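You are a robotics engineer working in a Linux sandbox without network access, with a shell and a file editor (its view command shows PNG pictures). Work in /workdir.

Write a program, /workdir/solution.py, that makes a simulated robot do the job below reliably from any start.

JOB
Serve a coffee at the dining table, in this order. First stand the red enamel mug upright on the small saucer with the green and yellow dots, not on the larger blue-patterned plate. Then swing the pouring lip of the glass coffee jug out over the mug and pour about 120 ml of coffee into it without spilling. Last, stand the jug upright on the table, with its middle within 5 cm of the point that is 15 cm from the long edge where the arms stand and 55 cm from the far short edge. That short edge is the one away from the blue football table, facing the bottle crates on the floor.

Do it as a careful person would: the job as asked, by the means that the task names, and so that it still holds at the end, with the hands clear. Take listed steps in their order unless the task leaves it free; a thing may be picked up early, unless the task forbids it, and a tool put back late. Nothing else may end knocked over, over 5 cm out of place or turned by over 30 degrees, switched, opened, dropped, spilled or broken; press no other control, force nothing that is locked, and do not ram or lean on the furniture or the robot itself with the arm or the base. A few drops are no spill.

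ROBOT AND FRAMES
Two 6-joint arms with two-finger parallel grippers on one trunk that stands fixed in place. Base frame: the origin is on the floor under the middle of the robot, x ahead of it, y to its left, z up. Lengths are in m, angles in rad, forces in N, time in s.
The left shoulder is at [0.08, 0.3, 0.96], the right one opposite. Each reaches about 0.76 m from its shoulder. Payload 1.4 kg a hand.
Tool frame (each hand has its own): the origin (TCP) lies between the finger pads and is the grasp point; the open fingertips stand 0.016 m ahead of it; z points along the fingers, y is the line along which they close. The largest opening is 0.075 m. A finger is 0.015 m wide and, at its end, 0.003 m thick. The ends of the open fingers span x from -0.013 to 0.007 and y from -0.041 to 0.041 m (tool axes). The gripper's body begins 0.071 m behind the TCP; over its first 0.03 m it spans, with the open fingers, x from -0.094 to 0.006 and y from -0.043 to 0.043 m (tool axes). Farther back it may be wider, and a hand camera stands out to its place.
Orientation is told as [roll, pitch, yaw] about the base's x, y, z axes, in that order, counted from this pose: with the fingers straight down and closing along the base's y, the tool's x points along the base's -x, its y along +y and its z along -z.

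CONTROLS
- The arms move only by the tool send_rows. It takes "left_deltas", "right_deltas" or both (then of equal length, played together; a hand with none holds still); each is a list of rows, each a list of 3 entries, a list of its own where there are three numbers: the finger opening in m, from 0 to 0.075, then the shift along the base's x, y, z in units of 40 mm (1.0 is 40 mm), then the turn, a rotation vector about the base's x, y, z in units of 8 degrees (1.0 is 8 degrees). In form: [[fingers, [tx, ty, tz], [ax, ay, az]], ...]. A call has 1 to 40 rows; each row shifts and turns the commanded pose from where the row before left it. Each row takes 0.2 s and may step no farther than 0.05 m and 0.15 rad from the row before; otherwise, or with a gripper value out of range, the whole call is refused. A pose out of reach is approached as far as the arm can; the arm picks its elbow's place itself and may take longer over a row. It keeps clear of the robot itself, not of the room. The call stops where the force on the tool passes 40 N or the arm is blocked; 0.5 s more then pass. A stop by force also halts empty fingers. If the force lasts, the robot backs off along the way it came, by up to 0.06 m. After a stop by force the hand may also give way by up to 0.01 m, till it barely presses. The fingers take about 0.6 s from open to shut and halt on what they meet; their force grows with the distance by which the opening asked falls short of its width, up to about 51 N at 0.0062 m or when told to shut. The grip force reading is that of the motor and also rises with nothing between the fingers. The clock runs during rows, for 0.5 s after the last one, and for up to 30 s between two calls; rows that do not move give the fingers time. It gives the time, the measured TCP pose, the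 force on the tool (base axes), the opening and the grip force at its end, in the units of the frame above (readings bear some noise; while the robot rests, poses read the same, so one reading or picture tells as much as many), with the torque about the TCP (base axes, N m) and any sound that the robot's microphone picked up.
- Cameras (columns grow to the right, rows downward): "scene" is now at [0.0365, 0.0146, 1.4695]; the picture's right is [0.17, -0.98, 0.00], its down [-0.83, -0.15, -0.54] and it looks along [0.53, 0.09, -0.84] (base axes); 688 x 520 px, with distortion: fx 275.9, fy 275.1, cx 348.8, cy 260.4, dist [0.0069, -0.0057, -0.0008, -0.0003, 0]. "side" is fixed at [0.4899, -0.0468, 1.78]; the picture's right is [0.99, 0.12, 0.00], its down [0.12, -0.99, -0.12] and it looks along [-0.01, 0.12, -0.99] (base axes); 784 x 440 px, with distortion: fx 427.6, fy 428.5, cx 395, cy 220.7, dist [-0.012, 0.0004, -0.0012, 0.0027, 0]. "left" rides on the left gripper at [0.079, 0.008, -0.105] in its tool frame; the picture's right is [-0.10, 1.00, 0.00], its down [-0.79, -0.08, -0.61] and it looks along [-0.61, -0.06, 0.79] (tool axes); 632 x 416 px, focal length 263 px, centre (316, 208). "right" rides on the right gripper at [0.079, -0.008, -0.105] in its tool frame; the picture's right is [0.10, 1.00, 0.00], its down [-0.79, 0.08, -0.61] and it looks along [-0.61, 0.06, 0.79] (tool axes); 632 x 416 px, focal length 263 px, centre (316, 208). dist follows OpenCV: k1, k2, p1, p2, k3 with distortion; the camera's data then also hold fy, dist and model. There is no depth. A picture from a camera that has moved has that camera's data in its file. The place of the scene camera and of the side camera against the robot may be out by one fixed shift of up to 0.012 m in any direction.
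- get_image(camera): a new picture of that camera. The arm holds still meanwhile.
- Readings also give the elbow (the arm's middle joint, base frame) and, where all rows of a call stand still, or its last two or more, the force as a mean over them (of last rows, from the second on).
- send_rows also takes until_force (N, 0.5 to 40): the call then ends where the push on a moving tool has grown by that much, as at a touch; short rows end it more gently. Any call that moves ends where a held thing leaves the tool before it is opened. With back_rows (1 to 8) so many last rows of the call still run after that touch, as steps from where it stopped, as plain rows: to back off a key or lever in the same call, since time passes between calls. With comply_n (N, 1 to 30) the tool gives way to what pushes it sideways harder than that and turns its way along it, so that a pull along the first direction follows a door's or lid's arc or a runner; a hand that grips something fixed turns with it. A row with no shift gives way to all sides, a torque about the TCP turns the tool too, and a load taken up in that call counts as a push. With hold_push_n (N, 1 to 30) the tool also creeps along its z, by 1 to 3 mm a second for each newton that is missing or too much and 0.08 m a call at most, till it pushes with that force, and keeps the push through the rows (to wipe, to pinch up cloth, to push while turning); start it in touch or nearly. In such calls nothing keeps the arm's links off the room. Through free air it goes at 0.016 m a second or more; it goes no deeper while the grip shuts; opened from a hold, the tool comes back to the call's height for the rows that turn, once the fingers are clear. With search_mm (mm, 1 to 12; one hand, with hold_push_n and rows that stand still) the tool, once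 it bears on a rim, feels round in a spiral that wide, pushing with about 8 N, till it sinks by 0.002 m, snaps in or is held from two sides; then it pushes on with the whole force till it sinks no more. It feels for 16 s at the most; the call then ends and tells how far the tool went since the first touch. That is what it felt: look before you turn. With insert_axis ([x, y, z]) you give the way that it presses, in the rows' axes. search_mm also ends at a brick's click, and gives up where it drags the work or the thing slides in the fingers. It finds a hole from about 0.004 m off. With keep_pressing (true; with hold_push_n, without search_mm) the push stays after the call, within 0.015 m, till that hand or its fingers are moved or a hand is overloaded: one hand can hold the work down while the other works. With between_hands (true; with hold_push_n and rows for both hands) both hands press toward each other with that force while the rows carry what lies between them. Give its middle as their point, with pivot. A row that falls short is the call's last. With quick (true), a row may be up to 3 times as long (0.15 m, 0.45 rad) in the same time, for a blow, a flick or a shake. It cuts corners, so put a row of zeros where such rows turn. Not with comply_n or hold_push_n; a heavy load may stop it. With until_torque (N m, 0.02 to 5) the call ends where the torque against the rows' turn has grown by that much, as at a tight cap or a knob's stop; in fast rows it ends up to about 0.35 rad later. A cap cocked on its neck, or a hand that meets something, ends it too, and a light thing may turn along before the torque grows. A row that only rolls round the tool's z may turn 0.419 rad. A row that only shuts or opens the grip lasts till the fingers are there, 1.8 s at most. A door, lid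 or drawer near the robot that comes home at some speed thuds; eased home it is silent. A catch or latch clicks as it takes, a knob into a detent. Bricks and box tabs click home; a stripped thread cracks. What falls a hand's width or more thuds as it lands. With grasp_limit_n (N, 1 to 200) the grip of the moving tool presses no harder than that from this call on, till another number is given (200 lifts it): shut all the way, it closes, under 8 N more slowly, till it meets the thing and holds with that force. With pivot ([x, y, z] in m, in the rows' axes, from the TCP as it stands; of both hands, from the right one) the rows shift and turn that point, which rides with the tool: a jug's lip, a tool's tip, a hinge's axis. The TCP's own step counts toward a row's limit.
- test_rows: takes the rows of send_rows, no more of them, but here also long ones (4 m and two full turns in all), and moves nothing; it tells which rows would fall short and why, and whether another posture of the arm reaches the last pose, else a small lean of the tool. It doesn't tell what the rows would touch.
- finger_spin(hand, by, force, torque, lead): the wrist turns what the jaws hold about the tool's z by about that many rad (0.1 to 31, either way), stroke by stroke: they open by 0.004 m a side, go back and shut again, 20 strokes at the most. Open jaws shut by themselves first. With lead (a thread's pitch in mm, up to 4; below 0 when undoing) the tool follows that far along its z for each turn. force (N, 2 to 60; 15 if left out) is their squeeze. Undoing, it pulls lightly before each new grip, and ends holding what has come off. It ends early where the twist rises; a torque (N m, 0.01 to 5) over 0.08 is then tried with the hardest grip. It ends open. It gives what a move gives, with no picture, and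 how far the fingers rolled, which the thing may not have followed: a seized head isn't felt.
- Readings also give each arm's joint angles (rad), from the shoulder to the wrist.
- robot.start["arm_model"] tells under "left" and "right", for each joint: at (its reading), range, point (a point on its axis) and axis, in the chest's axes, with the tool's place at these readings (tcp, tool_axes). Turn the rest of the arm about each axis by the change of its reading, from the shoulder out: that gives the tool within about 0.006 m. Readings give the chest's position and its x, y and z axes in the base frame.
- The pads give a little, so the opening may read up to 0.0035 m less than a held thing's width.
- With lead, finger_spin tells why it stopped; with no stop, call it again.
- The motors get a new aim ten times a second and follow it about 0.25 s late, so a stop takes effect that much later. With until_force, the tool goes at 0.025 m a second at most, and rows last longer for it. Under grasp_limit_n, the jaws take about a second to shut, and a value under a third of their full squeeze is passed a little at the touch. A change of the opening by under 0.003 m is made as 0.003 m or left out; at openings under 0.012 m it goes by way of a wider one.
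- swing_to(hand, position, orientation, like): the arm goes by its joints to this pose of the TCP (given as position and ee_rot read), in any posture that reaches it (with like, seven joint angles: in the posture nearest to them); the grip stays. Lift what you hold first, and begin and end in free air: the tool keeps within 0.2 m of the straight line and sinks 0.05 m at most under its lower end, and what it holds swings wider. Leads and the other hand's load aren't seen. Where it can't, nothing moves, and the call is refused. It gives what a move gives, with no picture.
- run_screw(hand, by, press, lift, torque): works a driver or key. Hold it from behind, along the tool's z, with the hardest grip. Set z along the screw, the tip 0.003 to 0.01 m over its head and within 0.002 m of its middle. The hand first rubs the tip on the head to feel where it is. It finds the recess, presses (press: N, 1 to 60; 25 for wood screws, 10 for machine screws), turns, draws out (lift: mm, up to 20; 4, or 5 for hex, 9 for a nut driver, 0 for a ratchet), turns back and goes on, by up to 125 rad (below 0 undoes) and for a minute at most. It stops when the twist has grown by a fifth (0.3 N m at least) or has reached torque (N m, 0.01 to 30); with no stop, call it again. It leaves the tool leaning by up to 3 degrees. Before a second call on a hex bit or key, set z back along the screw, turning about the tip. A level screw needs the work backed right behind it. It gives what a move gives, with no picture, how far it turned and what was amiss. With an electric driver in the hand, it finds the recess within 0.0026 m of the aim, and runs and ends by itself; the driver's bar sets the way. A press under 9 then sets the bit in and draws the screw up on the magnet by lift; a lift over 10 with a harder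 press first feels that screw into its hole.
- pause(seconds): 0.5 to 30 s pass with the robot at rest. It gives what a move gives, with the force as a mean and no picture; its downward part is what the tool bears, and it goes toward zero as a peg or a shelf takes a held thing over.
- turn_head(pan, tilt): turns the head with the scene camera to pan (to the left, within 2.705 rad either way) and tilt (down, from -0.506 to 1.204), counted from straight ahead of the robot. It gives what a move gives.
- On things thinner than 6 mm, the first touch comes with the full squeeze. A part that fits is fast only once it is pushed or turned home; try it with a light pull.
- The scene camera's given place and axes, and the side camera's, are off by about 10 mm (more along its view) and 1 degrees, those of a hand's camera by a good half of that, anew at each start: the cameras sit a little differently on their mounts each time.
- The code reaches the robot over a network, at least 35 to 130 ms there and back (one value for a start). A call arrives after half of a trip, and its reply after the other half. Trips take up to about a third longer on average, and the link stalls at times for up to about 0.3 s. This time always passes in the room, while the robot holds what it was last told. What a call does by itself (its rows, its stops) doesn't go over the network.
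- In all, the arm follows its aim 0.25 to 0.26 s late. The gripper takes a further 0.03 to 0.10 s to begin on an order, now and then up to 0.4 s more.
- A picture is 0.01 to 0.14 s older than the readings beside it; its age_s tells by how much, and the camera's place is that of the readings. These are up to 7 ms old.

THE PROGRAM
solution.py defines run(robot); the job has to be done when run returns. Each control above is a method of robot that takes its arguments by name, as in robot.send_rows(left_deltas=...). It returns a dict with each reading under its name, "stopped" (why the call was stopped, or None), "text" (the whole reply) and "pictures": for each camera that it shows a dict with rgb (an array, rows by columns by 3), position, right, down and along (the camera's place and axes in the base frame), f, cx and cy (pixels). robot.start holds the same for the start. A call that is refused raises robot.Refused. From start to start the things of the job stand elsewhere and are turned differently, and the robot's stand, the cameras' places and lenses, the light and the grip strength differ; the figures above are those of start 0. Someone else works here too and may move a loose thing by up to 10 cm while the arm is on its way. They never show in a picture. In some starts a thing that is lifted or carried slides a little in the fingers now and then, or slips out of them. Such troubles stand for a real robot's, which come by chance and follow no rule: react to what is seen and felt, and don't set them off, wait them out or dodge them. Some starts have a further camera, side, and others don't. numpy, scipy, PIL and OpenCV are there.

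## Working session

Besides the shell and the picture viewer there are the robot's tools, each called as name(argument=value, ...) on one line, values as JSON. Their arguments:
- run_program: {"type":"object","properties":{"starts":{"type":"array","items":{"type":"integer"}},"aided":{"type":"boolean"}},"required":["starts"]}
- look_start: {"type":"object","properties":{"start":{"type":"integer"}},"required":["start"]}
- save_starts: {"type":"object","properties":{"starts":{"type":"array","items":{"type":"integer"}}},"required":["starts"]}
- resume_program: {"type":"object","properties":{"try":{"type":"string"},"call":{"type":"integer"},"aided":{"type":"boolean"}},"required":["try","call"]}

Start 0 reads:
time: 0.0
left_position: [0.3975, 0.2994, 0.886]
left_ee_rot: [0.004, -0.002, -0.009]
left_contact_force: [0.4, 0.5, -0.2]
left_ft_torque: [-0.03, 0.0, 0.0]
left_width: 0.075
left_gripper_force: 0.1
left_joint angles: [0.003, 0.464, 0.0, 1.625, 1.049, 1.574, -0.005]
left_elbow: [0.198, 0.2989, 1.196]
right_position: [0.3986, -0.3001, 0.8846]
right_ee_rot: [0.005, -0.005, 0.0]
right_contact_force: [0.1, -0.7, -0.2]
right_ft_torque: [0.01, 0.01, 0.01]
right_width: 0.075
right_gripper_force: 0.0
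right_joint angles: [-0.003, 0.468, 0.0, 1.627, 1.042, 1.566, -0.003]
right_elbow: [0.1988, -0.3002, 1.1961]
chest position: [0.0001, 0.0, 0.96]
chest axes: [[1.0, 0.0, 0.0], [0.0, 1.0, 0.0], [0.0, 0.0, 1.0]]
head pan, tilt: [0.175, 1.007]
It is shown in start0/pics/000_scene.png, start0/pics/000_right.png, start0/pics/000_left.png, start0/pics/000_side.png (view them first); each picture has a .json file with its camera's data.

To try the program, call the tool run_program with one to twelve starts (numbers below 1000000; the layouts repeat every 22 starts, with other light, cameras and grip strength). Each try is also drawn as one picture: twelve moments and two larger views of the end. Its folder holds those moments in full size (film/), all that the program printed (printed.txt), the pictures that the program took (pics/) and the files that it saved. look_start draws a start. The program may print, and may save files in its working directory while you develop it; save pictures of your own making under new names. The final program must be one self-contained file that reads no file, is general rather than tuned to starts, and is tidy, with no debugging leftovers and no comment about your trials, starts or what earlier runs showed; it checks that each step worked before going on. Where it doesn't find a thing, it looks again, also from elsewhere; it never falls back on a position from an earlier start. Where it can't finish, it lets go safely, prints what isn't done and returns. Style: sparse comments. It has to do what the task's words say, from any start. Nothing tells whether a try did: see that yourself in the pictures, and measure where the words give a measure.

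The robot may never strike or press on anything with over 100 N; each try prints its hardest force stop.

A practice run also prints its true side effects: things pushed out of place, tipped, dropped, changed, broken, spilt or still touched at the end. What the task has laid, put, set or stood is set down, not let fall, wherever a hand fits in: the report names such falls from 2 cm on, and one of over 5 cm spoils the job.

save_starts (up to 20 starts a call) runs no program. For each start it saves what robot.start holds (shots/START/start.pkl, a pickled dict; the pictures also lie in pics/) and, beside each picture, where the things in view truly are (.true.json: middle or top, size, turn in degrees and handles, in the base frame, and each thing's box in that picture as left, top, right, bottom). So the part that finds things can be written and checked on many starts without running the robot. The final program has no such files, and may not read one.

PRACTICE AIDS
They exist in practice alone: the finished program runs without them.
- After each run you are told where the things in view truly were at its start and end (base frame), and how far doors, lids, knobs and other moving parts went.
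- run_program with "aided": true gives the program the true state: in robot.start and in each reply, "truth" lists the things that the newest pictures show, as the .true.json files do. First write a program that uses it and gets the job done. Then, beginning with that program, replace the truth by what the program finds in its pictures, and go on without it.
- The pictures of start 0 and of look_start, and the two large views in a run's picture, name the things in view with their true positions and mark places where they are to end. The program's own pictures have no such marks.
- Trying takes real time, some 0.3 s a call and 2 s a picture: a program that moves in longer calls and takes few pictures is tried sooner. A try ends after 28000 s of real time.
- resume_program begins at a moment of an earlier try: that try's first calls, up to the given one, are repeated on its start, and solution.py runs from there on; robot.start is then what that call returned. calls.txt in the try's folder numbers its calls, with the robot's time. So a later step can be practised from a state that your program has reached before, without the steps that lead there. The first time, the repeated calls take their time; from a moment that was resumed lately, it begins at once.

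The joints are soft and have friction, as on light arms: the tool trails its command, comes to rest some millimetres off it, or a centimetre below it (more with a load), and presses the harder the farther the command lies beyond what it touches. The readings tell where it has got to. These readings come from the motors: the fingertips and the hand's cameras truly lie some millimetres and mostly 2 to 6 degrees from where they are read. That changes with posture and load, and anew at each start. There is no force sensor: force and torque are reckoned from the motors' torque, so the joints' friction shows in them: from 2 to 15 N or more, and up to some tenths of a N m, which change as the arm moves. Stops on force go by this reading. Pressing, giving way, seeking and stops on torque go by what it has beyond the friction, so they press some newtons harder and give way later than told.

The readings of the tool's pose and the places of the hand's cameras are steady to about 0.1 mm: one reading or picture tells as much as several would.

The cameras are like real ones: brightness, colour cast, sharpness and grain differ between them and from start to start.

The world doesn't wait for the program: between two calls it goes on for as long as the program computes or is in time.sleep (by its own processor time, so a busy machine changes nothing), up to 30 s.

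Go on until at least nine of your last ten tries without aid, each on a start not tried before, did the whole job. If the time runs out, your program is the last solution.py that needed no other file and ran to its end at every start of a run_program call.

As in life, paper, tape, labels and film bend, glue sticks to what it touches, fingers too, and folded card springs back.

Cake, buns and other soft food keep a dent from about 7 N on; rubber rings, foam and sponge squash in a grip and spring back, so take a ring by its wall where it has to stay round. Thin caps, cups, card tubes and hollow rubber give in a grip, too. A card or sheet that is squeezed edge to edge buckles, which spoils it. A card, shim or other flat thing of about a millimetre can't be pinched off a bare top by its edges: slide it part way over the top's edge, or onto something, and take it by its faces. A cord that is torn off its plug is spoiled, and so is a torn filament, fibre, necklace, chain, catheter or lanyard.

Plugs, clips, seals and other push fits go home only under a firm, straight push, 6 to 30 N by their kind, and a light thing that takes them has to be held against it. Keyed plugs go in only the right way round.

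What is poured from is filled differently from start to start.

```bash
cd /workdir; ls -laR . | head -50; for f in start0/pics/*.json; do echo $f; cat $f; echo; done; nproc; free -g; python3 -c "import cv2, numpy, scipy; print(cv2.__version__, numpy.__version__, scipy.__version__)"
```

```text
.:
total 16
drwxr-xr-x  4 agent agent 4096 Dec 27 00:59 .
drwxr-xr-x 22 root  root  4096 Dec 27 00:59 ..
drwxr-xr-x  2 agent agent 4096 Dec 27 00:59 pics
drwxr-xr-x  3 agent agent 4096 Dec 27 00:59 start0

./pics:
total 8
drwxr-xr-x 2 agent agent 4096 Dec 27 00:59 .
drwxr-xr-x 4 agent agent 4096 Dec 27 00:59 ..

./start0:
total 12
drwxr-xr-x 3 agent agent 4096 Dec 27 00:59 .
drwxr-xr-x 4 agent agent 4096 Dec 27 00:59 ..
drwxr-xr-x 2 agent agent 4096 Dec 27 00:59 pics

./start0/pics:
total 1812
drwxr-xr-x 2 agent agent   4096 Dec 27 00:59 .
drwxr-xr-x 3 agent agent   4096 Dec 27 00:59 ..
-rw-r--r-- 1 agent agent    196 Jan  1  1970 000_left.json
-rw-r--r-- 1 agent agent 333918 Jan  1  1970 000_left.png
-rw-r--r-- 1 agent agent    198 Jan  1  1970 000_right.json
-rw-r--r-- 1 agent agent 375314 Jan  1  1970 000_right.png
-rw-r--r-- 1 agent agent    276 Jan  1  1970 000_scene.json
-rw-r--r-- 1 agent agent 560265 Jan  1  1970 000_scene.png
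-rw-r--r-- 1 agent agent    274 Jan  1  1970 000_side.json
-rw-r--r-- 1 agent agent 555822 Jan  1  1970 000_side.png
start0/pics/000_left.json
{"position": [0.3179, 0.307, 0.9902], "right": [0.106, 0.9944, 0.0045], "down": [0.7846, -0.0864, 0.614], "along": [0.6109, -0.0615, -0.7893], "f": 263.0, "cx": 316.0, "cy": 208.0, "age_s": 0.024}
start0/pics/000_right.json
{"position": [0.3187, -0.3091, 0.9889], "right": [-0.0981, 0.9951, 0.0062], "down": [0.7836, 0.0734, 0.6169], "along": [0.6135, 0.0653, -0.787], "f": 263.0, "cx": 316.0, "cy": 208.0, "age_s": 0.027}
start0/pics/000_scene.json
{"position": [0.0365, 0.0146, 1.4695], "right": [0.1735, -0.9848, 0.0], "down": [-0.832, -0.1466, -0.535], "along": [0.5269, 0.0928, -0.8449], "f": 275.9, "cx": 348.8, "cy": 260.4, "fy": 275.1, "dist": [0.0069, -0.0057, -0.0008, -0.0003, 0], "model": "radial", "age_s": 0.019}
start0/pics/000_side.json
{"position": [0.4899, -0.0468, 1.78], "right": [0.9932, 0.1165, 0.0], "down": [0.1156, -0.9861, -0.1194], "along": [-0.0139, 0.1186, -0.9928], "f": 427.6, "cx": 395.0, "cy": 220.7, "fy": 428.5, "dist": [-0.012, 0.0004, -0.0012, 0.0027, 0], "model": "radial", "age_s": 0.069}
2
               total        used        free      shared  buff/cache   available
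Mem:               3           0           3           0           0           3
Swap:              0           0           0
4.12.0 2.3.5 1.16.1
```

View /workdir/start0/pics/000_scene.png

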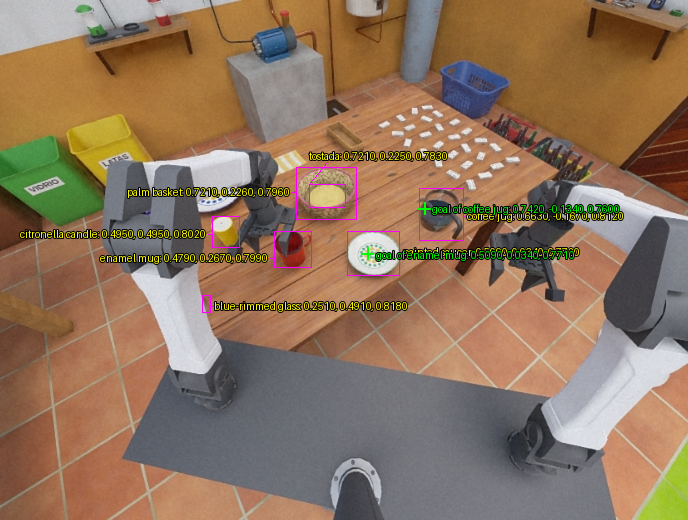

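View /workdir/start0/pics/000_side.png

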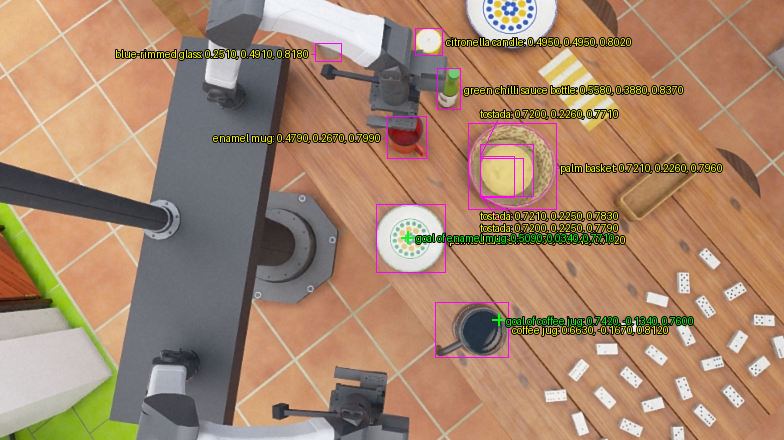

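View /workdir/start0/pics/000_left.png

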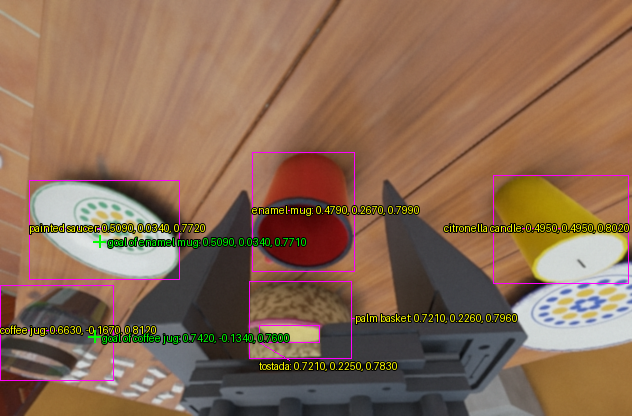

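View /workdir/start0/pics/000_right.png

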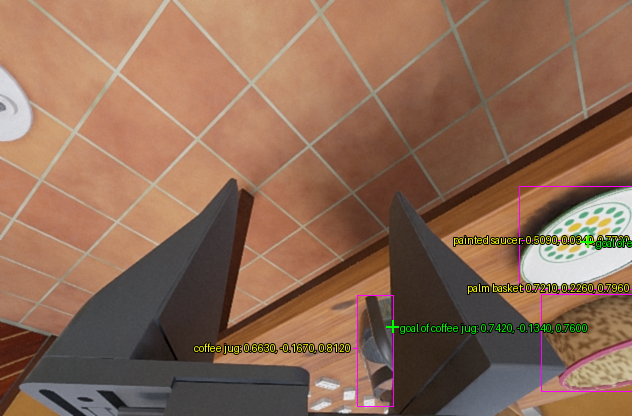

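save_starts(starts=[0,1,2,3,4,5,6,7,8,9,10,11,12,13,14,15,16,17,18,19])

```text
shots/0: start.pkl, pics/000_scene.true.json, pics/000_right.true.json, pics/000_left.true.json, pics/000_side.true.json
shots/1: start.pkl, pics/000_scene.true.json, pics/000_right.true.json, pics/000_left.true.json, pics/000_side.true.json
shots/2: start.pkl, pics/000_scene.true.json, pics/000_right.true.json, pics/000_left.true.json, pics/000_side.true.json
shots/3: start.pkl, pics/000_scene.true.json, pics/000_right.true.json, pics/000_left.true.json, pics/000_side.true.json
shots/4: start.pkl, pics/000_scene.true.json, pics/000_right.true.json, pics/000_left.true.json, pics/000_side.true.json
shots/5: start.pkl, pics/000_scene.true.json, pics/000_right.true.json, pics/000_left.true.json, pics/000_side.true.json
shots/6: start.pkl, pics/000_scene.true.json, pics/000_right.true.json, pics/000_left.true.json, pics/000_side.true.json
shots/7: start.pkl, pics/000_scene.true.json, pics/000_right.true.json, pics/000_left.true.json, pics/000_side.true.json
shots/8: start.pkl, pics/000_scene.true.json, pics/000_right.true.json, pics/000_left.true.json, pics/000_side.true.json
shots/9: start.pkl, pics/000_scene.true.json, pics/000_right.true.json, pics/000_left.true.json, pics/000_side.true.json
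shots/10: start.pkl, pics/000_scene.true.json, pics/000_right.true.json, pics/000_left.true.json, pics/000_side.true.json
shots/11: start.pkl, pics/000_scene.true.json, pics/000_right.true.json, pics/000_left.true.json, pics/000_side.true.json
shots/12: start.pkl, pics/000_scene.true.json, pics/000_right.true.json, pics/000_left.true.json, pics/000_side.true.json
shots/13: start.pkl, pics/000_scene.true.json, pics/000_right.true.json, pics/000_left.true.json, pics/000_side.true.json
shots/14: start.pkl, pics/000_scene.true.json, pics/000_right.true.json, pics/000_left.true.json, pics/000_side.true.json
shots/15: start.pkl, pics/000_scene.true.json, pics/000_right.true.json, pics/000_left.true.json, pics/000_side.true.json
shots/16: start.pkl, pics/000_scene.true.json, pics/000_right.true.json, pics/000_left.true.json, pics/000_side.true.json
shots/17: start.pkl, pics/000_scene.true.json, pics/000_right.true.json, pics/000_left.true.json, pics/000_side.true.json
shots/18: start.pkl, pics/000_scene.true.json, pics/000_right.true.json, pics/000_left.true.json, pics/000_side.true.json
shots/19: start.pkl, pics/000_scene.true.json, pics/000_right.true.json, pics/000_left.true.json, pics/000_side.true.json
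```

```bash
cd /workdir; ls shots/0 shots/0/pics; cat shots/0/pics/000_side.true.json; echo; cat shots/0/pics/000_scene.true.json; python3 -c "
import pickle
d=pickle.load(open('shots/0/start.pkl','rb'))
for k,v in d.items():
    if k=='pictures':
        for c,p in v.items(): print(c,{a:(b if a!='rgb' else b.shape) for a,b in p.items()})
    else: print(k,':',v)
"
```

```text
shots/0:
pics
start.pkl

shots/0/pics:
000_left.json
000_left.png
000_left.true.json
000_right.json
000_right.png
000_right.true.json
000_scene.json
000_scene.png
000_scene.true.json
000_side.json
000_side.png
000_side.true.json
{"time_s": 0.0, "things": [{"name": "enamel mug", "centre": [0.479, 0.267, 0.799], "size": [0.115, 0.078, 0.078], "yaw": -42.0, "tilt": 0, "foot_top_z": [0.76, 0.838], "box": [387, 116, 426, 158]}, {"name": "painted saucer", "centre": [0.509, 0.034, 0.772], "size": [0.16, 0.152, 0.024], "yaw": -30.0, "tilt": 0, "foot_top_z": [0.76, 0.784], "box": [376, 204, 445, 272]}, {"name": "coffee jug", "centre": [0.663, -0.167, 0.812], "size": [0.118, 0.173, 0.105], "yaw": -56.0, "tilt": 0, "foot_top_z": [0.76, 0.865], "box": [435, 302, 508, 357]}, {"name": "dining table", "top": [0.813, 0.177, 0.76], "size": [0.76, 1.36], "yaw": 45.0}, {"name": "green chilli sauce bottle", "centre": [0.558, 0.388, 0.837], "size": [0.042, 0.042, 0.155], "yaw": -45.0, "tilt": 0, "foot_top_z": [0.76, 0.915], "box": [437, 68, 460, 109]}, {"name": "citronella candle", "centre": [0.495, 0.495, 0.802], "size": [0.062, 0.062, 0.085], "yaw": 45.0, "tilt": 0, "foot_top_z": [0.76, 0.845], "box": [415, 28, 442, 55]}, {"name": "blue-rimmed glass", "centre": [0.251, 0.491, 0.818], "size": [0.074, 0.07, 0.115], "yaw": 55.0, "tilt": 0, "foot_top_z": [0.76, 0.875], "box": [315, 43, 341, 61]}, {"name": "palm basket",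 "centre": [0.721, 0.226, 0.796], "size": [0.2, 0.19, 0.071], "yaw": 45.0, "tilt": 0, "foot_top_z": [0.76, 0.831], "box": [468, 123, 556, 209]}, {"name": "tostada", "centre": [0.721, 0.225, 0.783], "size": [0.126, 0.126, 0.004], "yaw": -135.0, "tilt": 0, "foot_top_z": [0.781, 0.785], "box": [480, 144, 533, 196]}, {"name": "tostada", "centre": [0.72, 0.225, 0.779], "size": [0.126, 0.126, 0.004], "yaw": 45.0, "tilt": 0, "foot_top_z": [0.777, 0.781], "box": [480, 158, 523, 196]}, {"name": "tostada", "centre": [0.72, 0.226, 0.771], "size": [0.126, 0.126, 0.004], "yaw": -99.0, "tilt": 0, "foot_top_z": [0.769, 0.773], "box": [480, 156, 514, 197]}]}
{"time_s": 0.0, "things": [{"name": "enamel mug", "centre": [0.479, 0.267, 0.799], "size": [0.115, 0.078, 0.078], "yaw": -42.0, "tilt": 0, "foot_top_z": [0.76, 0.838], "box": [274, 231, 311, 267]}, {"name": "painted saucer", "centre": [0.509, 0.034, 0.772], "size": [0.16, 0.152, 0.024], "yaw": -30.0, "tilt": 0, "foot_top_z": [0.76, 0.784], "box": [347, 231, 399, 275]}, {"name": "coffee jug", "centre": [0.663, -0.167, 0.812], "size": [0.118, 0.173, 0.105], "yaw": -56.0, "tilt": 0, "foot_top_z": [0.76, 0.865], "box": [419, 188, 463, 240]}, {"name": "dining table", "top": [0.813, 0.177, 0.76], "size": [0.76, 1.36], "yaw": 45.0}, {"name": "green chilli sauce bottle", "centre": [0.558, 0.388, 0.837], "size": [0.042, 0.042, 0.155], "yaw": -45.0, "tilt": 0, "foot_top_z": [0.76, 0.915]}, {"name": "citronella candle", "centre": [0.495, 0.495, 0.802], "size": [0.062, 0.062, 0.085], "yaw": 45.0, "tilt": 0, "foot_top_z": [0.76, 0.845], "box": [212, 216, 239, 247]}, {"name": "blue-rimmed glass", "centre": [0.251, 0.491, 0.818], "size": [0.074, 0.07, 0.115], "yaw": 55.0, "tilt": 0, "foot_top_z": [0.76, 0.875], "box": [202, 295, 210, 312]}, {"name":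 "palm basket", "centre": [0.721, 0.226, 0.796], "size": [0.2, 0.19, 0.071], "yaw": 45.0, "tilt": 0, "foot_top_z": [0.76, 0.831], "box": [296, 167, 356, 219]}, {"name": "tostada", "centre": [0.721, 0.225, 0.783], "size": [0.126, 0.126, 0.004], "yaw": -135.0, "tilt": 0, "foot_top_z": [0.781, 0.785], "box": [309, 184, 345, 207]}, {"name": "tostada", "centre": [0.72, 0.225, 0.779], "size": [0.126, 0.126, 0.004], "yaw": 45.0, "tilt": 0, "foot_top_z": [0.777, 0.781]}, {"name": "tostada", "centre": [0.72, 0.226, 0.771], "size": [0.126, 0.126, 0.004], "yaw": -99.0, "tilt": 0, "foot_top_z": [0.769, 0.773]}]}stopped : None
text : time: 0.0
left_position: [0.3975, 0.2994, 0.886]
left_ee_rot: [0.004, -0.002, -0.009]
left_contact_force: [0.4, 0.5, -0.2]
left_ft_torque: [-0.03, 0.0, 0.0]
left_width: 0.075
left_gripper_force: 0.1
left_joint angles: [0.003, 0.464, 0.0, 1.625, 1.049, 1.574, -0.005]
left_elbow: [0.198, 0.2989, 1.196]
right_position: [0.3986, -0.3001, 0.8846]
right_ee_rot: [0.005, -0.005, 0.0]
right_contact_force: [0.1, -0.7, -0.2]
right_ft_torque: [0.01, 0.01, 0.01]
right_width: 0.075
right_gripper_force: 0.0
right_joint angles: [-0.003, 0.468, 0.0, 1.627, 1.042, 1.566, -0.003]
right_elbow: [0.1988, -0.3002, 1.1961]
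chest position: [0.0001, 0.0, 0.96]
chest axes: [[1.0, 0.0, 0.0], [0.0, 1.0, 0.0], [0.0, 0.0, 1.0]]
head pan, tilt: [0.175, 1.007]
time : 0.0
left_position : [0.3975, 0.2994, 0.886]
left_ee_rot : [0.004, -0.002, -0.009]
left_contact_force : [0.4, 0.5, -0.2]
left_ft_torque : [-0.03, 0.0, 0.0]
left_width : 0.075
left_gripper_force : 0.1
left_joint angles : [0.003, 0.464, 0.0, 1.625, 1.049, 1.574, -0.005]
left_elbow : [0.198, 0.2989, 1.196]
right_position : [0.3986, -0.3001, 0.8846]
right_ee_rot : [0.005, -0.005, 0.0]
right_contact_force : [0.1, -0.7, -0.2]
right_ft_torque : [0.01, 0.01, 0.01]
right_width : 0.075
right_gripper_force : 0.0
right_joint angles : [-0.003, 0.468, 0.0, 1.627, 1.042, 1.566, -0.003]
right_elbow : [0.1988, -0.3002, 1.1961]
chest position : [0.0001, 0.0, 0.96]
chest axes : [[1.0, 0.0, 0.0], [0.0, 1.0, 0.0], [0.0, 0.0, 1.0]]
head pan, tilt : [0.175, 1.007]
scene {'position': array([0.0365, 0.0146, 1.4695]), 'right': array([ 0.1735, -0.9848,  0.    ]), 'down': array([-0.832 , -0.1466, -0.535 ]), 'along': array([ 0.5269,  0.0928, -0.8449]), 'f': 275.9, 'cx': 348.8, 'cy': 260.4, 'fy': 275.1, 'dist': array([ 0.0069, -0.0057, -0.0008, -0.0003,  0.    ]), 'model': 'radial', 'age_s': 0.019, 'rgb': (520, 688, 3)}
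right {'position': array([ 0.3187, -0.3091,  0.9889]), 'right': array([-0.0981,  0.9951,  0.0062]), 'down': array([0.7836, 0.0734, 0.6169]), 'along': array([ 0.6135,  0.0653, -0.787 ]), 'f': 263.0, 'cx': 316.0, 'cy': 208.0, 'age_s': 0.027, 'rgb': (416, 632, 3)}
left {'position': array([0.3179, 0.307 , 0.9902]), 'right': array([0.106 , 0.9944, 0.0045]), 'down': array([ 0.7846, -0.0864,  0.614 ]), 'along': array([ 0.6109, -0.0615, -0.7893]), 'f': 263.0, 'cx': 316.0, 'cy': 208.0, 'age_s': 0.024, 'rgb': (416, 632, 3)}
side {'position': array([ 0.4899, -0.0468,  1.78  ]), 'right': array([0.9932, 0.1165, 0.    ]), 'down': array([ 0.1156, -0.9861, -0.1194]), 'along': array([-0.0139,  0.1186, -0.9928]), 'f': 427.6, 'cx': 395.0, 'cy': 220.7, 'fy': 428.5, 'dist': array([-0.012 ,  0.0004, -0.0012,  0.0027,  0.    ]), 'model': 'radial', 'age_s': 0.069, 'rgb': (440, 784, 3)}
arm_model : {'left': {'at': [0.00384, 0.46496, 0.0, 1.6256, 1.04842, 1.57429, -0.00471], 'range': [[-2.58309, 3.01942], [-1.53589, 2.05949], [0.0, 0.0], [0.03491, 3.05433], [-1.53589, 1.53589], [0.03491, 3.10669], [-2.05949, 2.05949]], 'point': [[0.06, 0.3, -0.0409], [0.08, 0.2999, 0.0], [0.08, 0.2999, 0.0], [0.1984, 0.2994, 0.236], [0.4408, 0.2985, 0.1664], [0.4805, 0.2984, 0.0925], [0.4411, 0.2987, 0.0571]], 'axis': [[0.0, 0.0, -1.0], [0.0038, 1.0, 0.0], [0.0, 0.0, 0.0], [0.0038, 1.0, 0.0], [0.0038, 1.0, 0.0], [1.0, -0.0038, 0.0026], [-0.0026, -0.0035, 1.0]], 'slides': [False, False, False, False, False, False, False], 'tcp': [0.3974, 0.2995, -0.074], 'tool_axes': [[-1.0, 0.0085, -0.0026], [0.0085, 1.0, 0.0035], [0.0026, 0.0035, -1.0]]}, 'right': {'at': [-0.00297, 0.46705, 0.0, 1.62717, 1.04179, 1.56486, -0.00384], 'range': [[-2.58309, 3.01942], [-1.53589, 2.05949], [0.0, 0.0], [0.03491, 3.05433], [-1.53589, 1.53589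], [0.03491, 3.10669], [-2.05949, 2.05949]], 'point': [[0.06, -0.3, -0.0409], [0.08, -0.3, 0.0], [0.08, -0.3, 0.0], [0.1989, -0.3004, 0.2357], [0.4411, -0.3011, 0.1652], [0.481, -0.3013, 0.0914], [0.4416, -0.3009, 0.0559]], 'axis': [[0.0, 0.0, 1.0], [0.003, 1.0, 0.0], [0.0, 0.0, 0.0], [0.003, 1.0, 0.0], [0.003, 1.0, 0.0], [-1.0, 0.003, -0.0054], [0.0054, 0.006, -1.0]], 'slides': [False, False, False, False, False, False, False], 'tcp': [0.3984, -0.3002, -0.0753], 'tool_axes': [[-1.0, -0.0009, -0.0054], [-0.0009, 1.0, 0.006], [0.0054, 0.006, -1.0]]}}
```

save_starts(starts=[20,21,22,23,24,25,26,27,28,29,30,31,32,33,34,35,36,37,38,39])

```text
shots/20: start.pkl, pics/000_scene.true.json, pics/000_right.true.json, pics/000_left.true.json, pics/000_side.true.json
shots/21: start.pkl, pics/000_scene.true.json, pics/000_right.true.json, pics/000_left.true.json, pics/000_side.true.json
shots/22: start.pkl, pics/000_scene.true.json, pics/000_right.true.json, pics/000_left.true.json, pics/000_side.true.json
shots/23: start.pkl, pics/000_scene.true.json, pics/000_right.true.json, pics/000_left.true.json, pics/000_side.true.json
shots/24: start.pkl, pics/000_scene.true.json, pics/000_right.true.json, pics/000_left.true.json, pics/000_side.true.json
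shots/25: start.pkl, pics/000_scene.true.json, pics/000_right.true.json, pics/000_left.true.json, pics/000_side.true.json
shots/26: start.pkl, pics/000_scene.true.json, pics/000_right.true.json, pics/000_left.true.json, pics/000_side.true.json
shots/27: start.pkl, pics/000_scene.true.json, pics/000_right.true.json, pics/000_left.true.json, pics/000_side.true.json
shots/28: start.pkl, pics/000_scene.true.json, pics/000_right.true.json, pics/000_left.true.json, pics/000_side.true.json
shots/29: start.pkl, pics/000_scene.true.json, pics/000_right.true.json, pics/000_left.true.json, pics/000_side.true.json
shots/30: start.pkl, pics/000_scene.true.json, pics/000_right.true.json, pics/000_left.true.json, pics/000_side.true.json
shots/31: start.pkl, pics/000_scene.true.json, pics/000_right.true.json, pics/000_left.true.json, pics/000_side.true.json
shots/32: start.pkl, pics/000_scene.true.json, pics/000_right.true.json, pics/000_left.true.json, pics/000_side.true.json
shots/33: start.pkl, pics/000_scene.true.json, pics/000_right.true.json, pics/000_left.true.json, pics/000_side.true.json
shots/34: start.pkl, pics/000_scene.true.json, pics/000_right.true.json, pics/000_left.true.json, pics/000_side.true.json
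shots/35: start.pkl, pics/000_scene.true.json, pics/000_right.true.json, pics/000_left.true.json, pics/000_side.true.json
shots/36: start.pkl, pics/000_scene.true.json, pics/000_right.true.json, pics/000_left.true.json, pics/000_side.true.json
shots/37: start.pkl, pics/000_scene.true.json, pics/000_right.true.json, pics/000_left.true.json, pics/000_side.true.json
shots/38: start.pkl, pics/000_scene.true.json, pics/000_right.true.json, pics/000_left.true.json, pics/000_side.true.json
shots/39: start.pkl, pics/000_scene.true.json, pics/000_right.true.json, pics/000_left.true.json, pics/000_side.true.json
```

```bash
cd /workdir; cat > summ.py <<'E'
import json,glob,pickle,numpy as np,sys
def things(s):
    T={}
    for f in sorted(glob.glob(f'shots/{s}/pics/*.true.json')):
        for t in json.load(open(f))['things']:
            T.setdefault(t['name'],t)
    return T
if __name__=='__main__':
  for s in range(40):
    T=things(s); d=pickle.load(open(f'shots/{s}/start.pkl','rb'))
    tb=T['dining table']
    def f(n):
        if n not in T: return '--'
        t=T[n]; return f"{t['centre'][0]:.3f},{t['centre'][1]:.3f} y{t['yaw']:.0f} {t['size']}"
    print(s,'side' if 'side' in d['pictures'] else '    ','T',tb['top'],tb['yaw'],tb['size'],'| M',f('enamel mug'),'| S',f('painted saucer'),'| J',f('coffee jug'), d['head pan, tilt'])
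E
python3 summ.py; python3 - <<'E'
from summ import *
names={}
for s in range(40):
    for n,t in things(s).items(): names.setdefault(n,[]).append((s,t.get('size')))
for n,v in names.items(): print(n,len(v),v[0])
E
```

```text
0 side T [0.813, 0.177, 0.76] 45.0 [0.76, 1.36] | M 0.479,0.267 y-42 [0.115, 0.078, 0.078] | S 0.509,0.034 y-30 [0.16, 0.152, 0.024] | J 0.663,-0.167 y-56 [0.118, 0.173, 0.105] [0.175, 1.007]
1 side T [0.9, -0.05, 0.76] 0.0 [0.76, 1.36] | M 0.534,0.272 y64 [0.115, 0.078, 0.078] | S 0.551,0.085 y-96 [0.16, 0.152, 0.024] | J 0.558,-0.121 y-1 [0.118, 0.173, 0.105] [-0.096, 0.965]
2 side T [0.85, -0.15, 0.76] 0.0 [0.76, 1.36] | M 0.516,0.253 y-177 [0.115, 0.078, 0.078] | S 0.576,-0.089 y-133 [0.16, 0.152, 0.024] | J 0.666,-0.274 y-89 [0.118, 0.173, 0.105] [-0.201, 0.822]
3 side T [0.85, -0.15, 0.76] 0.0 [0.76, 1.36] | M 0.653,0.267 y140 [0.115, 0.078, 0.078] | S 0.543,-0.040 y166 [0.16, 0.152, 0.024] | J 0.500,-0.261 y-151 [0.118, 0.173, 0.105] [-0.192, 0.726]
4 side T [0.85, 0.0, 0.76] 0.0 [0.76, 1.36] | M 0.631,0.414 y-62 [0.115, 0.078, 0.078] | S 0.533,0.186 y-159 [0.16, 0.152, 0.024] | J 0.682,-0.104 y77 [0.118, 0.173, 0.105] [0.333, 0.808]
5 side T [0.9, -0.05, 0.76] 0.0 [0.76, 1.36] | M 0.539,0.303 y-49 [0.115, 0.078, 0.078] | S 0.556,0.112 y-117 [0.16, 0.152, 0.024] | J 0.627,-0.161 y55 [0.118, 0.173, 0.105] [0.049, 0.944]
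6 side T [0.85, -0.1, 0.76] 0.0 [0.76, 1.36] | M 0.620,0.310 y22 [0.115, 0.078, 0.078] | S 0.525,0.087 y150 [0.16, 0.152, 0.024] | J 0.556,-0.180 y146 [0.118, 0.173, 0.105] [0.202, 0.874]
enamel mug 40 (0, [0.115, 0.078, 0.078])
painted saucer 40 (0, [0.16, 0.152, 0.024])
coffee jug 40 (0, [0.118, 0.173, 0.105])
dining table 35 (0, [0.76, 1.36])
green chilli sauce bottle 14 (0, [0.042, 0.042, 0.155])
citronella candle 5 (0, [0.062, 0.062, 0.085])
blue-rimmed glass 36 (0, [0.074, 0.07, 0.115])
palm basket 8 (0, [0.2, 0.19, 0.071])
tostada 8 (0, [0.126, 0.126, 0.004])
four-six domino 35 (1, [0.048, 0.024, 0.01])
blank-one domino 34 (1, [0.048, 0.024, 0.01])
six-six domino 32 (1, [0.048, 0.024, 0.01])
one-three domino 32 (1, [0.048, 0.024, 0.01])
one-two domino 19 (1, [0.048, 0.024, 0.01])
blank-two domino 21 (1, [0.048, 0.024, 0.01])
two-five domino 12 (1, [0.048, 0.024, 0.01])
two-six domino 9 (4, [0.048, 0.024, 0.01])
three-four domino 7 (4, [0.048, 0.024, 0.01])
three-three domino 2 (4, [0.048, 0.024, 0.01])
two-two domino 5 (4, [0.048, 0.024, 0.01])
blank-three domino 4 (9, [0.048, 0.024, 0.01])
painted plate 2 (11, [0.23, 0.219, 0.024])Traceback (most recent call last):
  File "/workdir/summ.py", line 11, in <module>
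    tb=T['dining table']
       ~^^^^^^^^^^^^^^^^
KeyError: 'dining table'
```

```bash
cd /workdir; mkdir -p v; python3 - <<'E'
import cv2,numpy as np,pickle
for k in range(0,24,6):
    ims=[]
    for s in range(k,k+6):
        d=pickle.load(open(f'shots/{s}/start.pkl','rb'))
        im=np.ascontiguousarray(d['pictures']['scene']['rgb'][:,:,::-1])
        print(s,{c:(p['rgb'].shape,p['f']) for c,p in d['pictures'].items()}, d['pictures']['scene']['position'],d['pictures'].get('side',{}).get('position'))
        im=cv2.resize(im,(688,520))
        cv2.putText(im,str(s),(5,30),0,1,(0,0,255),2)
        ims.append(im)
    cv2.imwrite(f'v/scene{k}.png',np.vstack([np.hstack(ims[:3]),np.hstack(ims[3:])]))
E
```

```text
0 {'scene': ((520, 688, 3), 275.9), 'right': ((416, 632, 3), 263.0), 'left': ((416, 632, 3), 263.0), 'side': ((440, 784, 3), 427.6)} [0.0365 0.0146 1.4695] [ 0.4899 -0.0468  1.78  ]
1 {'scene': ((520, 688, 3), 282.3), 'right': ((416, 632, 3), 263.0), 'left': ((416, 632, 3), 263.0), 'side': ((440, 784, 3), 427.4)} [ 0.0409 -0.0084  1.473 ] [ 0.3404 -0.2039  1.7377]
2 {'scene': ((520, 688, 3), 309.5), 'right': ((416, 632, 3), 263.0), 'left': ((416, 632, 3), 263.0), 'side': ((440, 784, 3), 385.5)} [ 0.0501 -0.0196  1.4862] [0.405  0.04   1.7947]
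3 {'scene': ((520, 688, 3), 269.0), 'right': ((416, 632, 3), 263.0), 'left': ((416, 632, 3), 263.0), 'side': ((440, 784, 3), 451.4)} [ 0.0563 -0.0198  1.4959] [0.492  0.2036 1.8189]
4 {'scene': ((520, 688, 3), 342.0), 'right': ((416, 632, 3), 263.0), 'left': ((416, 632, 3), 263.0), 'side': ((440, 784, 3), 494.0)} [0.0475 0.0323 1.4875] [ 0.6533 -0.025   1.8999]
5 {'scene': ((520, 688, 3), 276.5), 'right': ((416, 632, 3), 263.0), 'left': ((416, 632, 3), 263.0), 'side': ((440, 784, 3), 587.1)} [0.0428 0.0043 1.4747] [0.249  0.0647 1.8551]
6 {'scene': ((520, 688, 3), 310.7), 'right': ((416, 632, 3), 263.0), 'left': ((416, 632, 3), 263.0), 'side': ((440, 784, 3), 587.1)} [0.0464 0.0189 1.4813] [ 0.2304 -0.0314  1.7792]
7 {'scene': ((520, 688, 3), 277.1), 'right': ((416, 632, 3), 263.0), 'left': ((416, 632, 3), 263.0), 'side': ((440, 784, 3), 587.1)} [ 0.0396 -0.0119  1.4721] [0.6353 0.0409 1.7978]
8 {'scene': ((520, 688, 3), 297.5), 'right': ((416, 632, 3), 263.0), 'left': ((416, 632, 3), 263.0), 'side': ((440, 784, 3), 392.9)} [ 0.0405 -0.0224  1.4754] [ 0.6474 -0.2392  1.7804]
9 {'scene': ((520, 688, 3), 358.9), 'right': ((416, 632, 3), 263.0), 'left': ((416, 632, 3), 263.0), 'side': ((440, 784, 3), 508.8)} [0.0451 0.0109 1.4782] [0.445  0.4097 1.8748]
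10 {'scene': ((520, 688, 3), 326.6), 'right': ((416, 632, 3), 263.0), 'left': ((416, 632, 3), 263.0), 'side': ((440, 784, 3), 493.1)} [ 0.0547 -0.0053  1.4903] [ 0.6217 -0.0069  1.8199]
11 {'scene': ((520, 688, 3), 314.1), 'right': ((416, 632, 3), 263.0), 'left': ((416, 632, 3), 263.0), 'side': ((440, 784, 3), 414.5)} [0.0276 0.0308 1.4656] [ 0.6182 -0.0798  1.7524]
12 {'scene': ((520, 688, 3), 328.3), 'right': ((416, 632, 3), 263.0), 'left': ((416, 632, 3), 263.0), 'side': ((440, 784, 3), 420.8)} [ 0.0492 -0.0031  1.4824] [0.5959 0.0058 1.9008]
13 {'scene': ((520, 688, 3), 292.3), 'right': ((416, 632, 3), 263.0), 'left': ((416, 632, 3), 263.0), 'side': ((440, 784, 3), 587.1)} [ 0.0559 -0.0124  1.4934] [0.7003 0.0095 1.8678]
14 {'scene': ((520, 688, 3), 281.7), 'right': ((416, 632, 3), 263.0), 'left': ((416, 632, 3), 263.0), 'side': ((440, 784, 3), 481.8)} [0.0353 0.0146 1.4683] [ 0.2773 -0.0559  1.7752]
15 {'scene': ((520, 688, 3), 360.4), 'right': ((416, 632, 3), 263.0), 'left': ((416, 632, 3), 263.0), 'side': ((440, 784, 3), 587.1)} [ 0.0474 -0.0175  1.482 ] [0.6696 0.0399 1.752 ]
16 {'scene': ((520, 688, 3), 362.7), 'right': ((416, 632, 3), 263.0), 'left': ((416, 632, 3), 263.0), 'side': ((440, 784, 3), 480.7)} [ 0.0541 -0.0163  1.4915] [0.532  0.033  1.7767]
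17 {'scene': ((520, 688, 3), 363.3), 'right': ((416, 632, 3), 263.0), 'left': ((416, 632, 3), 263.0), 'side': ((440, 784, 3), 429.9)} [0.0513 0.0105 1.4858] [0.3985 0.1211 1.7665]
18 {'scene': ((520, 688, 3), 298.6), 'right': ((416, 632, 3), 263.0), 'left': ((416, 632, 3), 263.0), 'side': ((440, 784, 3), 505.9)} [ 0.0274 -0.0048  1.4605] [0.372  0.0824 1.7996]
19 {'scene': ((520, 688, 3), 345.0), 'right': ((416, 632, 3), 263.0), 'left': ((416, 632, 3), 263.0), 'side': ((440, 784, 3), 339.4)} [ 0.0268 -0.0085  1.4604] [ 0.4723 -0.1774  1.8504]
20 {'scene': ((520, 688, 3), 317.4), 'right': ((416, 632, 3), 263.0), 'left': ((416, 632, 3), 263.0), 'side': ((440, 784, 3), 587.1)} [ 0.0348 -0.005   1.4668] [ 0.7196 -0.2149  1.775 ]
21 {'scene': ((520, 688, 3), 287.8), 'right': ((416, 632, 3), 263.0), 'left': ((416, 632, 3), 263.0), 'side': ((440, 784, 3), 587.1)} [ 0.0534 -0.0093  1.4888] [0.4149 0.085  1.7936]
22 {'scene': ((520, 688, 3), 291.9), 'right': ((416, 632, 3), 263.0), 'left': ((416, 632, 3), 263.0), 'side': ((440, 784, 3), 566.1)} [0.0389 0.019  1.4728] [ 0.8481 -0.1899  2.0445]
23 {'scene': ((520, 688, 3), 275.0), 'right': ((416, 632, 3), 263.0), 'left': ((416, 632, 3), 263.0), 'side': ((440, 784, 3), 587.1)} [0.0586 0.0112 1.4978] [0.2653 0.0284 1.7557]
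```

```bash
cd /workdir; sed -i "s/tb=T\['dining table'\]/tb=T.get('dining table',dict(top=0,yaw=0,size=0))/; s/ {t\['size'\]}//" summ.py; python3 summ.py
```

```text
0 side T [0.813, 0.177, 0.76] 45.0 [0.76, 1.36] | M 0.479,0.267 y-42 | S 0.509,0.034 y-30 | J 0.663,-0.167 y-56 [0.175, 1.007]
1 side T [0.9, -0.05, 0.76] 0.0 [0.76, 1.36] | M 0.534,0.272 y64 | S 0.551,0.085 y-96 | J 0.558,-0.121 y-1 [-0.096, 0.965]
2 side T [0.85, -0.15, 0.76] 0.0 [0.76, 1.36] | M 0.516,0.253 y-177 | S 0.576,-0.089 y-133 | J 0.666,-0.274 y-89 [-0.201, 0.822]
3 side T [0.85, -0.15, 0.76] 0.0 [0.76, 1.36] | M 0.653,0.267 y140 | S 0.543,-0.040 y166 | J 0.500,-0.261 y-151 [-0.192, 0.726]
4 side T [0.85, 0.0, 0.76] 0.0 [0.76, 1.36] | M 0.631,0.414 y-62 | S 0.533,0.186 y-159 | J 0.682,-0.104 y77 [0.333, 0.808]
5 side T [0.9, -0.05, 0.76] 0.0 [0.76, 1.36] | M 0.539,0.303 y-49 | S 0.556,0.112 y-117 | J 0.627,-0.161 y55 [0.049, 0.944]
6 side T [0.85, -0.1, 0.76] 0.0 [0.76, 1.36] | M 0.620,0.310 y22 | S 0.525,0.087 y150 | J 0.556,-0.180 y146 [0.202, 0.874]
7 side T 0 0 0 | M 0.528,0.284 y-92 | S 0.553,0.043 y-14 | J 0.616,-0.261 y-128 [-0.14, 0.976]
8 side T [0.9, -0.15, 0.76] 0.0 [0.76, 1.36] | M 0.587,0.212 y-11 | S 0.563,-0.061 y-148 | J 0.612,-0.357 y-116 [-0.253, 0.937]
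9 side T [0.9, 0.05, 0.76] 0.0 [0.76, 1.36] | M 0.576,0.410 y51 | S 0.564,0.112 y138 | J 0.668,-0.151 y46 [0.119, 0.908]
10 side T 0 0 0 | M 0.643,0.286 y-29 | S 0.544,0.082 y98 | J 0.593,-0.212 y74 [-0.052, 0.782]
11 side T [0.742, 0.177, 0.76] 45.0 [0.76, 1.36] | M 0.478,0.275 y-18 | S 0.426,0.092 y-125 | J 0.622,-0.169 y140 [0.396, 1.052]
12 side T [0.85, -0.15, 0.76] 0.0 [0.76, 1.36] | M 0.588,0.334 y-110 | S 0.555,0.060 y-23 | J 0.689,-0.202 y-91 [-0.033, 0.862]
13 side T [0.85, -0.2, 0.76] 0.0 [0.76, 1.36] | M 0.509,0.337 y127 | S 0.530,-0.010 y-85 | J 0.525,-0.331 y30 [-0.12, 0.75]
14 side T [0.9, 0.05, 0.76] 0.0 [0.76, 1.36] | M 0.662,0.300 y-28 | S 0.540,0.077 y-91 | J 0.672,-0.138 y-86 [0.178, 1.019]
15 side T 0 0 0 | M 0.561,0.198 y27 | S 0.552,0.021 y-105 | J 0.617,-0.304 y-105 [-0.185, 0.866]
16 side T [0.9, -0.15, 0.76] 0.0 [0.76, 1.36] | M 0.551,0.201 y127 | S 0.559,-0.030 y180 | J 0.592,-0.320 y-178 [-0.162, 0.77]
17 side T [0.85, -0.2, 0.76] 0.0 [0.76, 1.36] | M 0.600,0.158 y-132 | S 0.527,-0.032 y-119 | J 0.501,-0.272 y103 [0.108, 0.826]
18 side T 0 0 0 | M 0.639,0.245 y-7 | S 0.532,-0.026 y-122 | J 0.517,-0.297 y-99 [-0.065, 1.121]
19 side T [0.8, -0.35, 0.76] 0.0 [0.76, 1.36] | M 0.585,0.147 y-97 | S 0.459,-0.161 y-123 | J 0.570,-0.466 y-3 [-0.117, 1.122]
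20 side T [0.8, -0.2, 0.76] 0.0 [0.76, 1.36] | M 0.522,-0.006 y-1 | S 0.486,-0.161 y69 | J 0.467,-0.447 y173 [-0.061, 1.038]
21 side T [0.9, -0.05, 0.76] 0.0 [0.76, 1.36] | M 0.607,0.286 y-71 | S 0.546,0.055 y-82 | J 0.594,-0.184 y-28 [-0.094, 0.796]
22 side T [0.813, 0.177, 0.76] 45.0 [0.76, 1.36] | M 0.479,0.267 y-42 | S 0.509,0.034 y-30 | J 0.663,-0.167 y-56 [0.22, 0.967]
23 side T [0.9, -0.05, 0.76] 0.0 [0.76, 1.36] | M 0.534,0.272 y64 | S 0.551,0.085 y-96 | J 0.558,-0.121 y-1 [0.106, 0.709]
24 side T [0.85, -0.15, 0.76] 0.0 [0.76, 1.36] | M 0.516,0.253 y-177 | S 0.576,-0.089 y-133 | J 0.666,-0.274 y-89 [-0.171, 1.077]
25 side T [0.85, -0.15, 0.76] 0.0 [0.76, 1.36] | M 0.653,0.267 y140 | S 0.543,-0.040 y166 | J 0.500,-0.261 y-151 [0.061, 1.068]
26 side T [0.85, 0.0, 0.76] 0.0 [0.76, 1.36] | M 0.631,0.414 y-62 | S 0.533,0.186 y-159 | J 0.682,-0.104 y77 [0.154, 1.065]
27 side T [0.9, -0.05, 0.76] 0.0 [0.76, 1.36] | M 0.539,0.303 y-49 | S 0.556,0.112 y-117 | J 0.627,-0.161 y55 [0.091, 0.923]
28 side T [0.85, -0.1, 0.76] 0.0 [0.76, 1.36] | M 0.620,0.310 y22 | S 0.525,0.087 y150 | J 0.556,-0.180 y146 [0.044, 0.803]
29 side T [0.9, -0.15, 0.76] 0.0 [0.76, 1.36] | M 0.528,0.284 y-92 | S 0.553,0.043 y-14 | J 0.616,-0.261 y-128 [0.016, 0.935]
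30 side T [0.9, -0.15, 0.76] 0.0 [0.76, 1.36] | M 0.587,0.212 y-11 | S 0.563,-0.061 y-148 | J 0.612,-0.357 y-116 [-0.072, 0.942]
31 side T [0.9, 0.05, 0.76] 0.0 [0.76, 1.36] | M 0.576,0.410 y51 | S 0.564,0.112 y138 | J 0.668,-0.151 y46 [0.086, 0.759]
32 side T 0 0 0 | M 0.643,0.286 y-29 | S 0.544,0.082 y98 | J 0.593,-0.212 y74 [0.106, 0.878]
33 side T [0.742, 0.177, 0.76] 45.0 [0.76, 1.36] | M 0.478,0.275 y-18 | S 0.426,0.092 y-125 | J 0.622,-0.169 y140 [0.38, 0.946]
34 side T [0.85, -0.15, 0.76] 0.0 [0.76, 1.36] | M 0.588,0.334 y-110 | S 0.555,0.060 y-23 | J 0.689,-0.202 y-91 [0.007, 0.852]
35 side T [0.85, -0.2, 0.76] 0.0 [0.76, 1.36] | M 0.509,0.337 y127 | S 0.530,-0.010 y-85 | J 0.525,-0.331 y30 [0.052, 1.033]
36 side T [0.9, 0.05, 0.76] 0.0 [0.76, 1.36] | M 0.662,0.300 y-28 | S 0.540,0.077 y-91 | J 0.672,-0.138 y-86 [0.26, 0.775]
37 side T [0.9, -0.15, 0.76] 0.0 [0.76, 1.36] | M 0.561,0.198 y27 | S 0.552,0.021 y-105 | J 0.617,-0.304 y-105 [-0.278, 0.836]
38 side T [0.9, -0.15, 0.76] 0.0 [0.76, 1.36] | M 0.551,0.201 y127 | S 0.559,-0.030 y180 | J 0.592,-0.320 y-178 [-0.101, 0.826]
39 side T [0.85, -0.2, 0.76] 0.0 [0.76, 1.36] | M 0.600,0.158 y-132 | S 0.527,-0.032 y-119 | J 0.501,-0.272 y103 [0.019, 0.97]
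```

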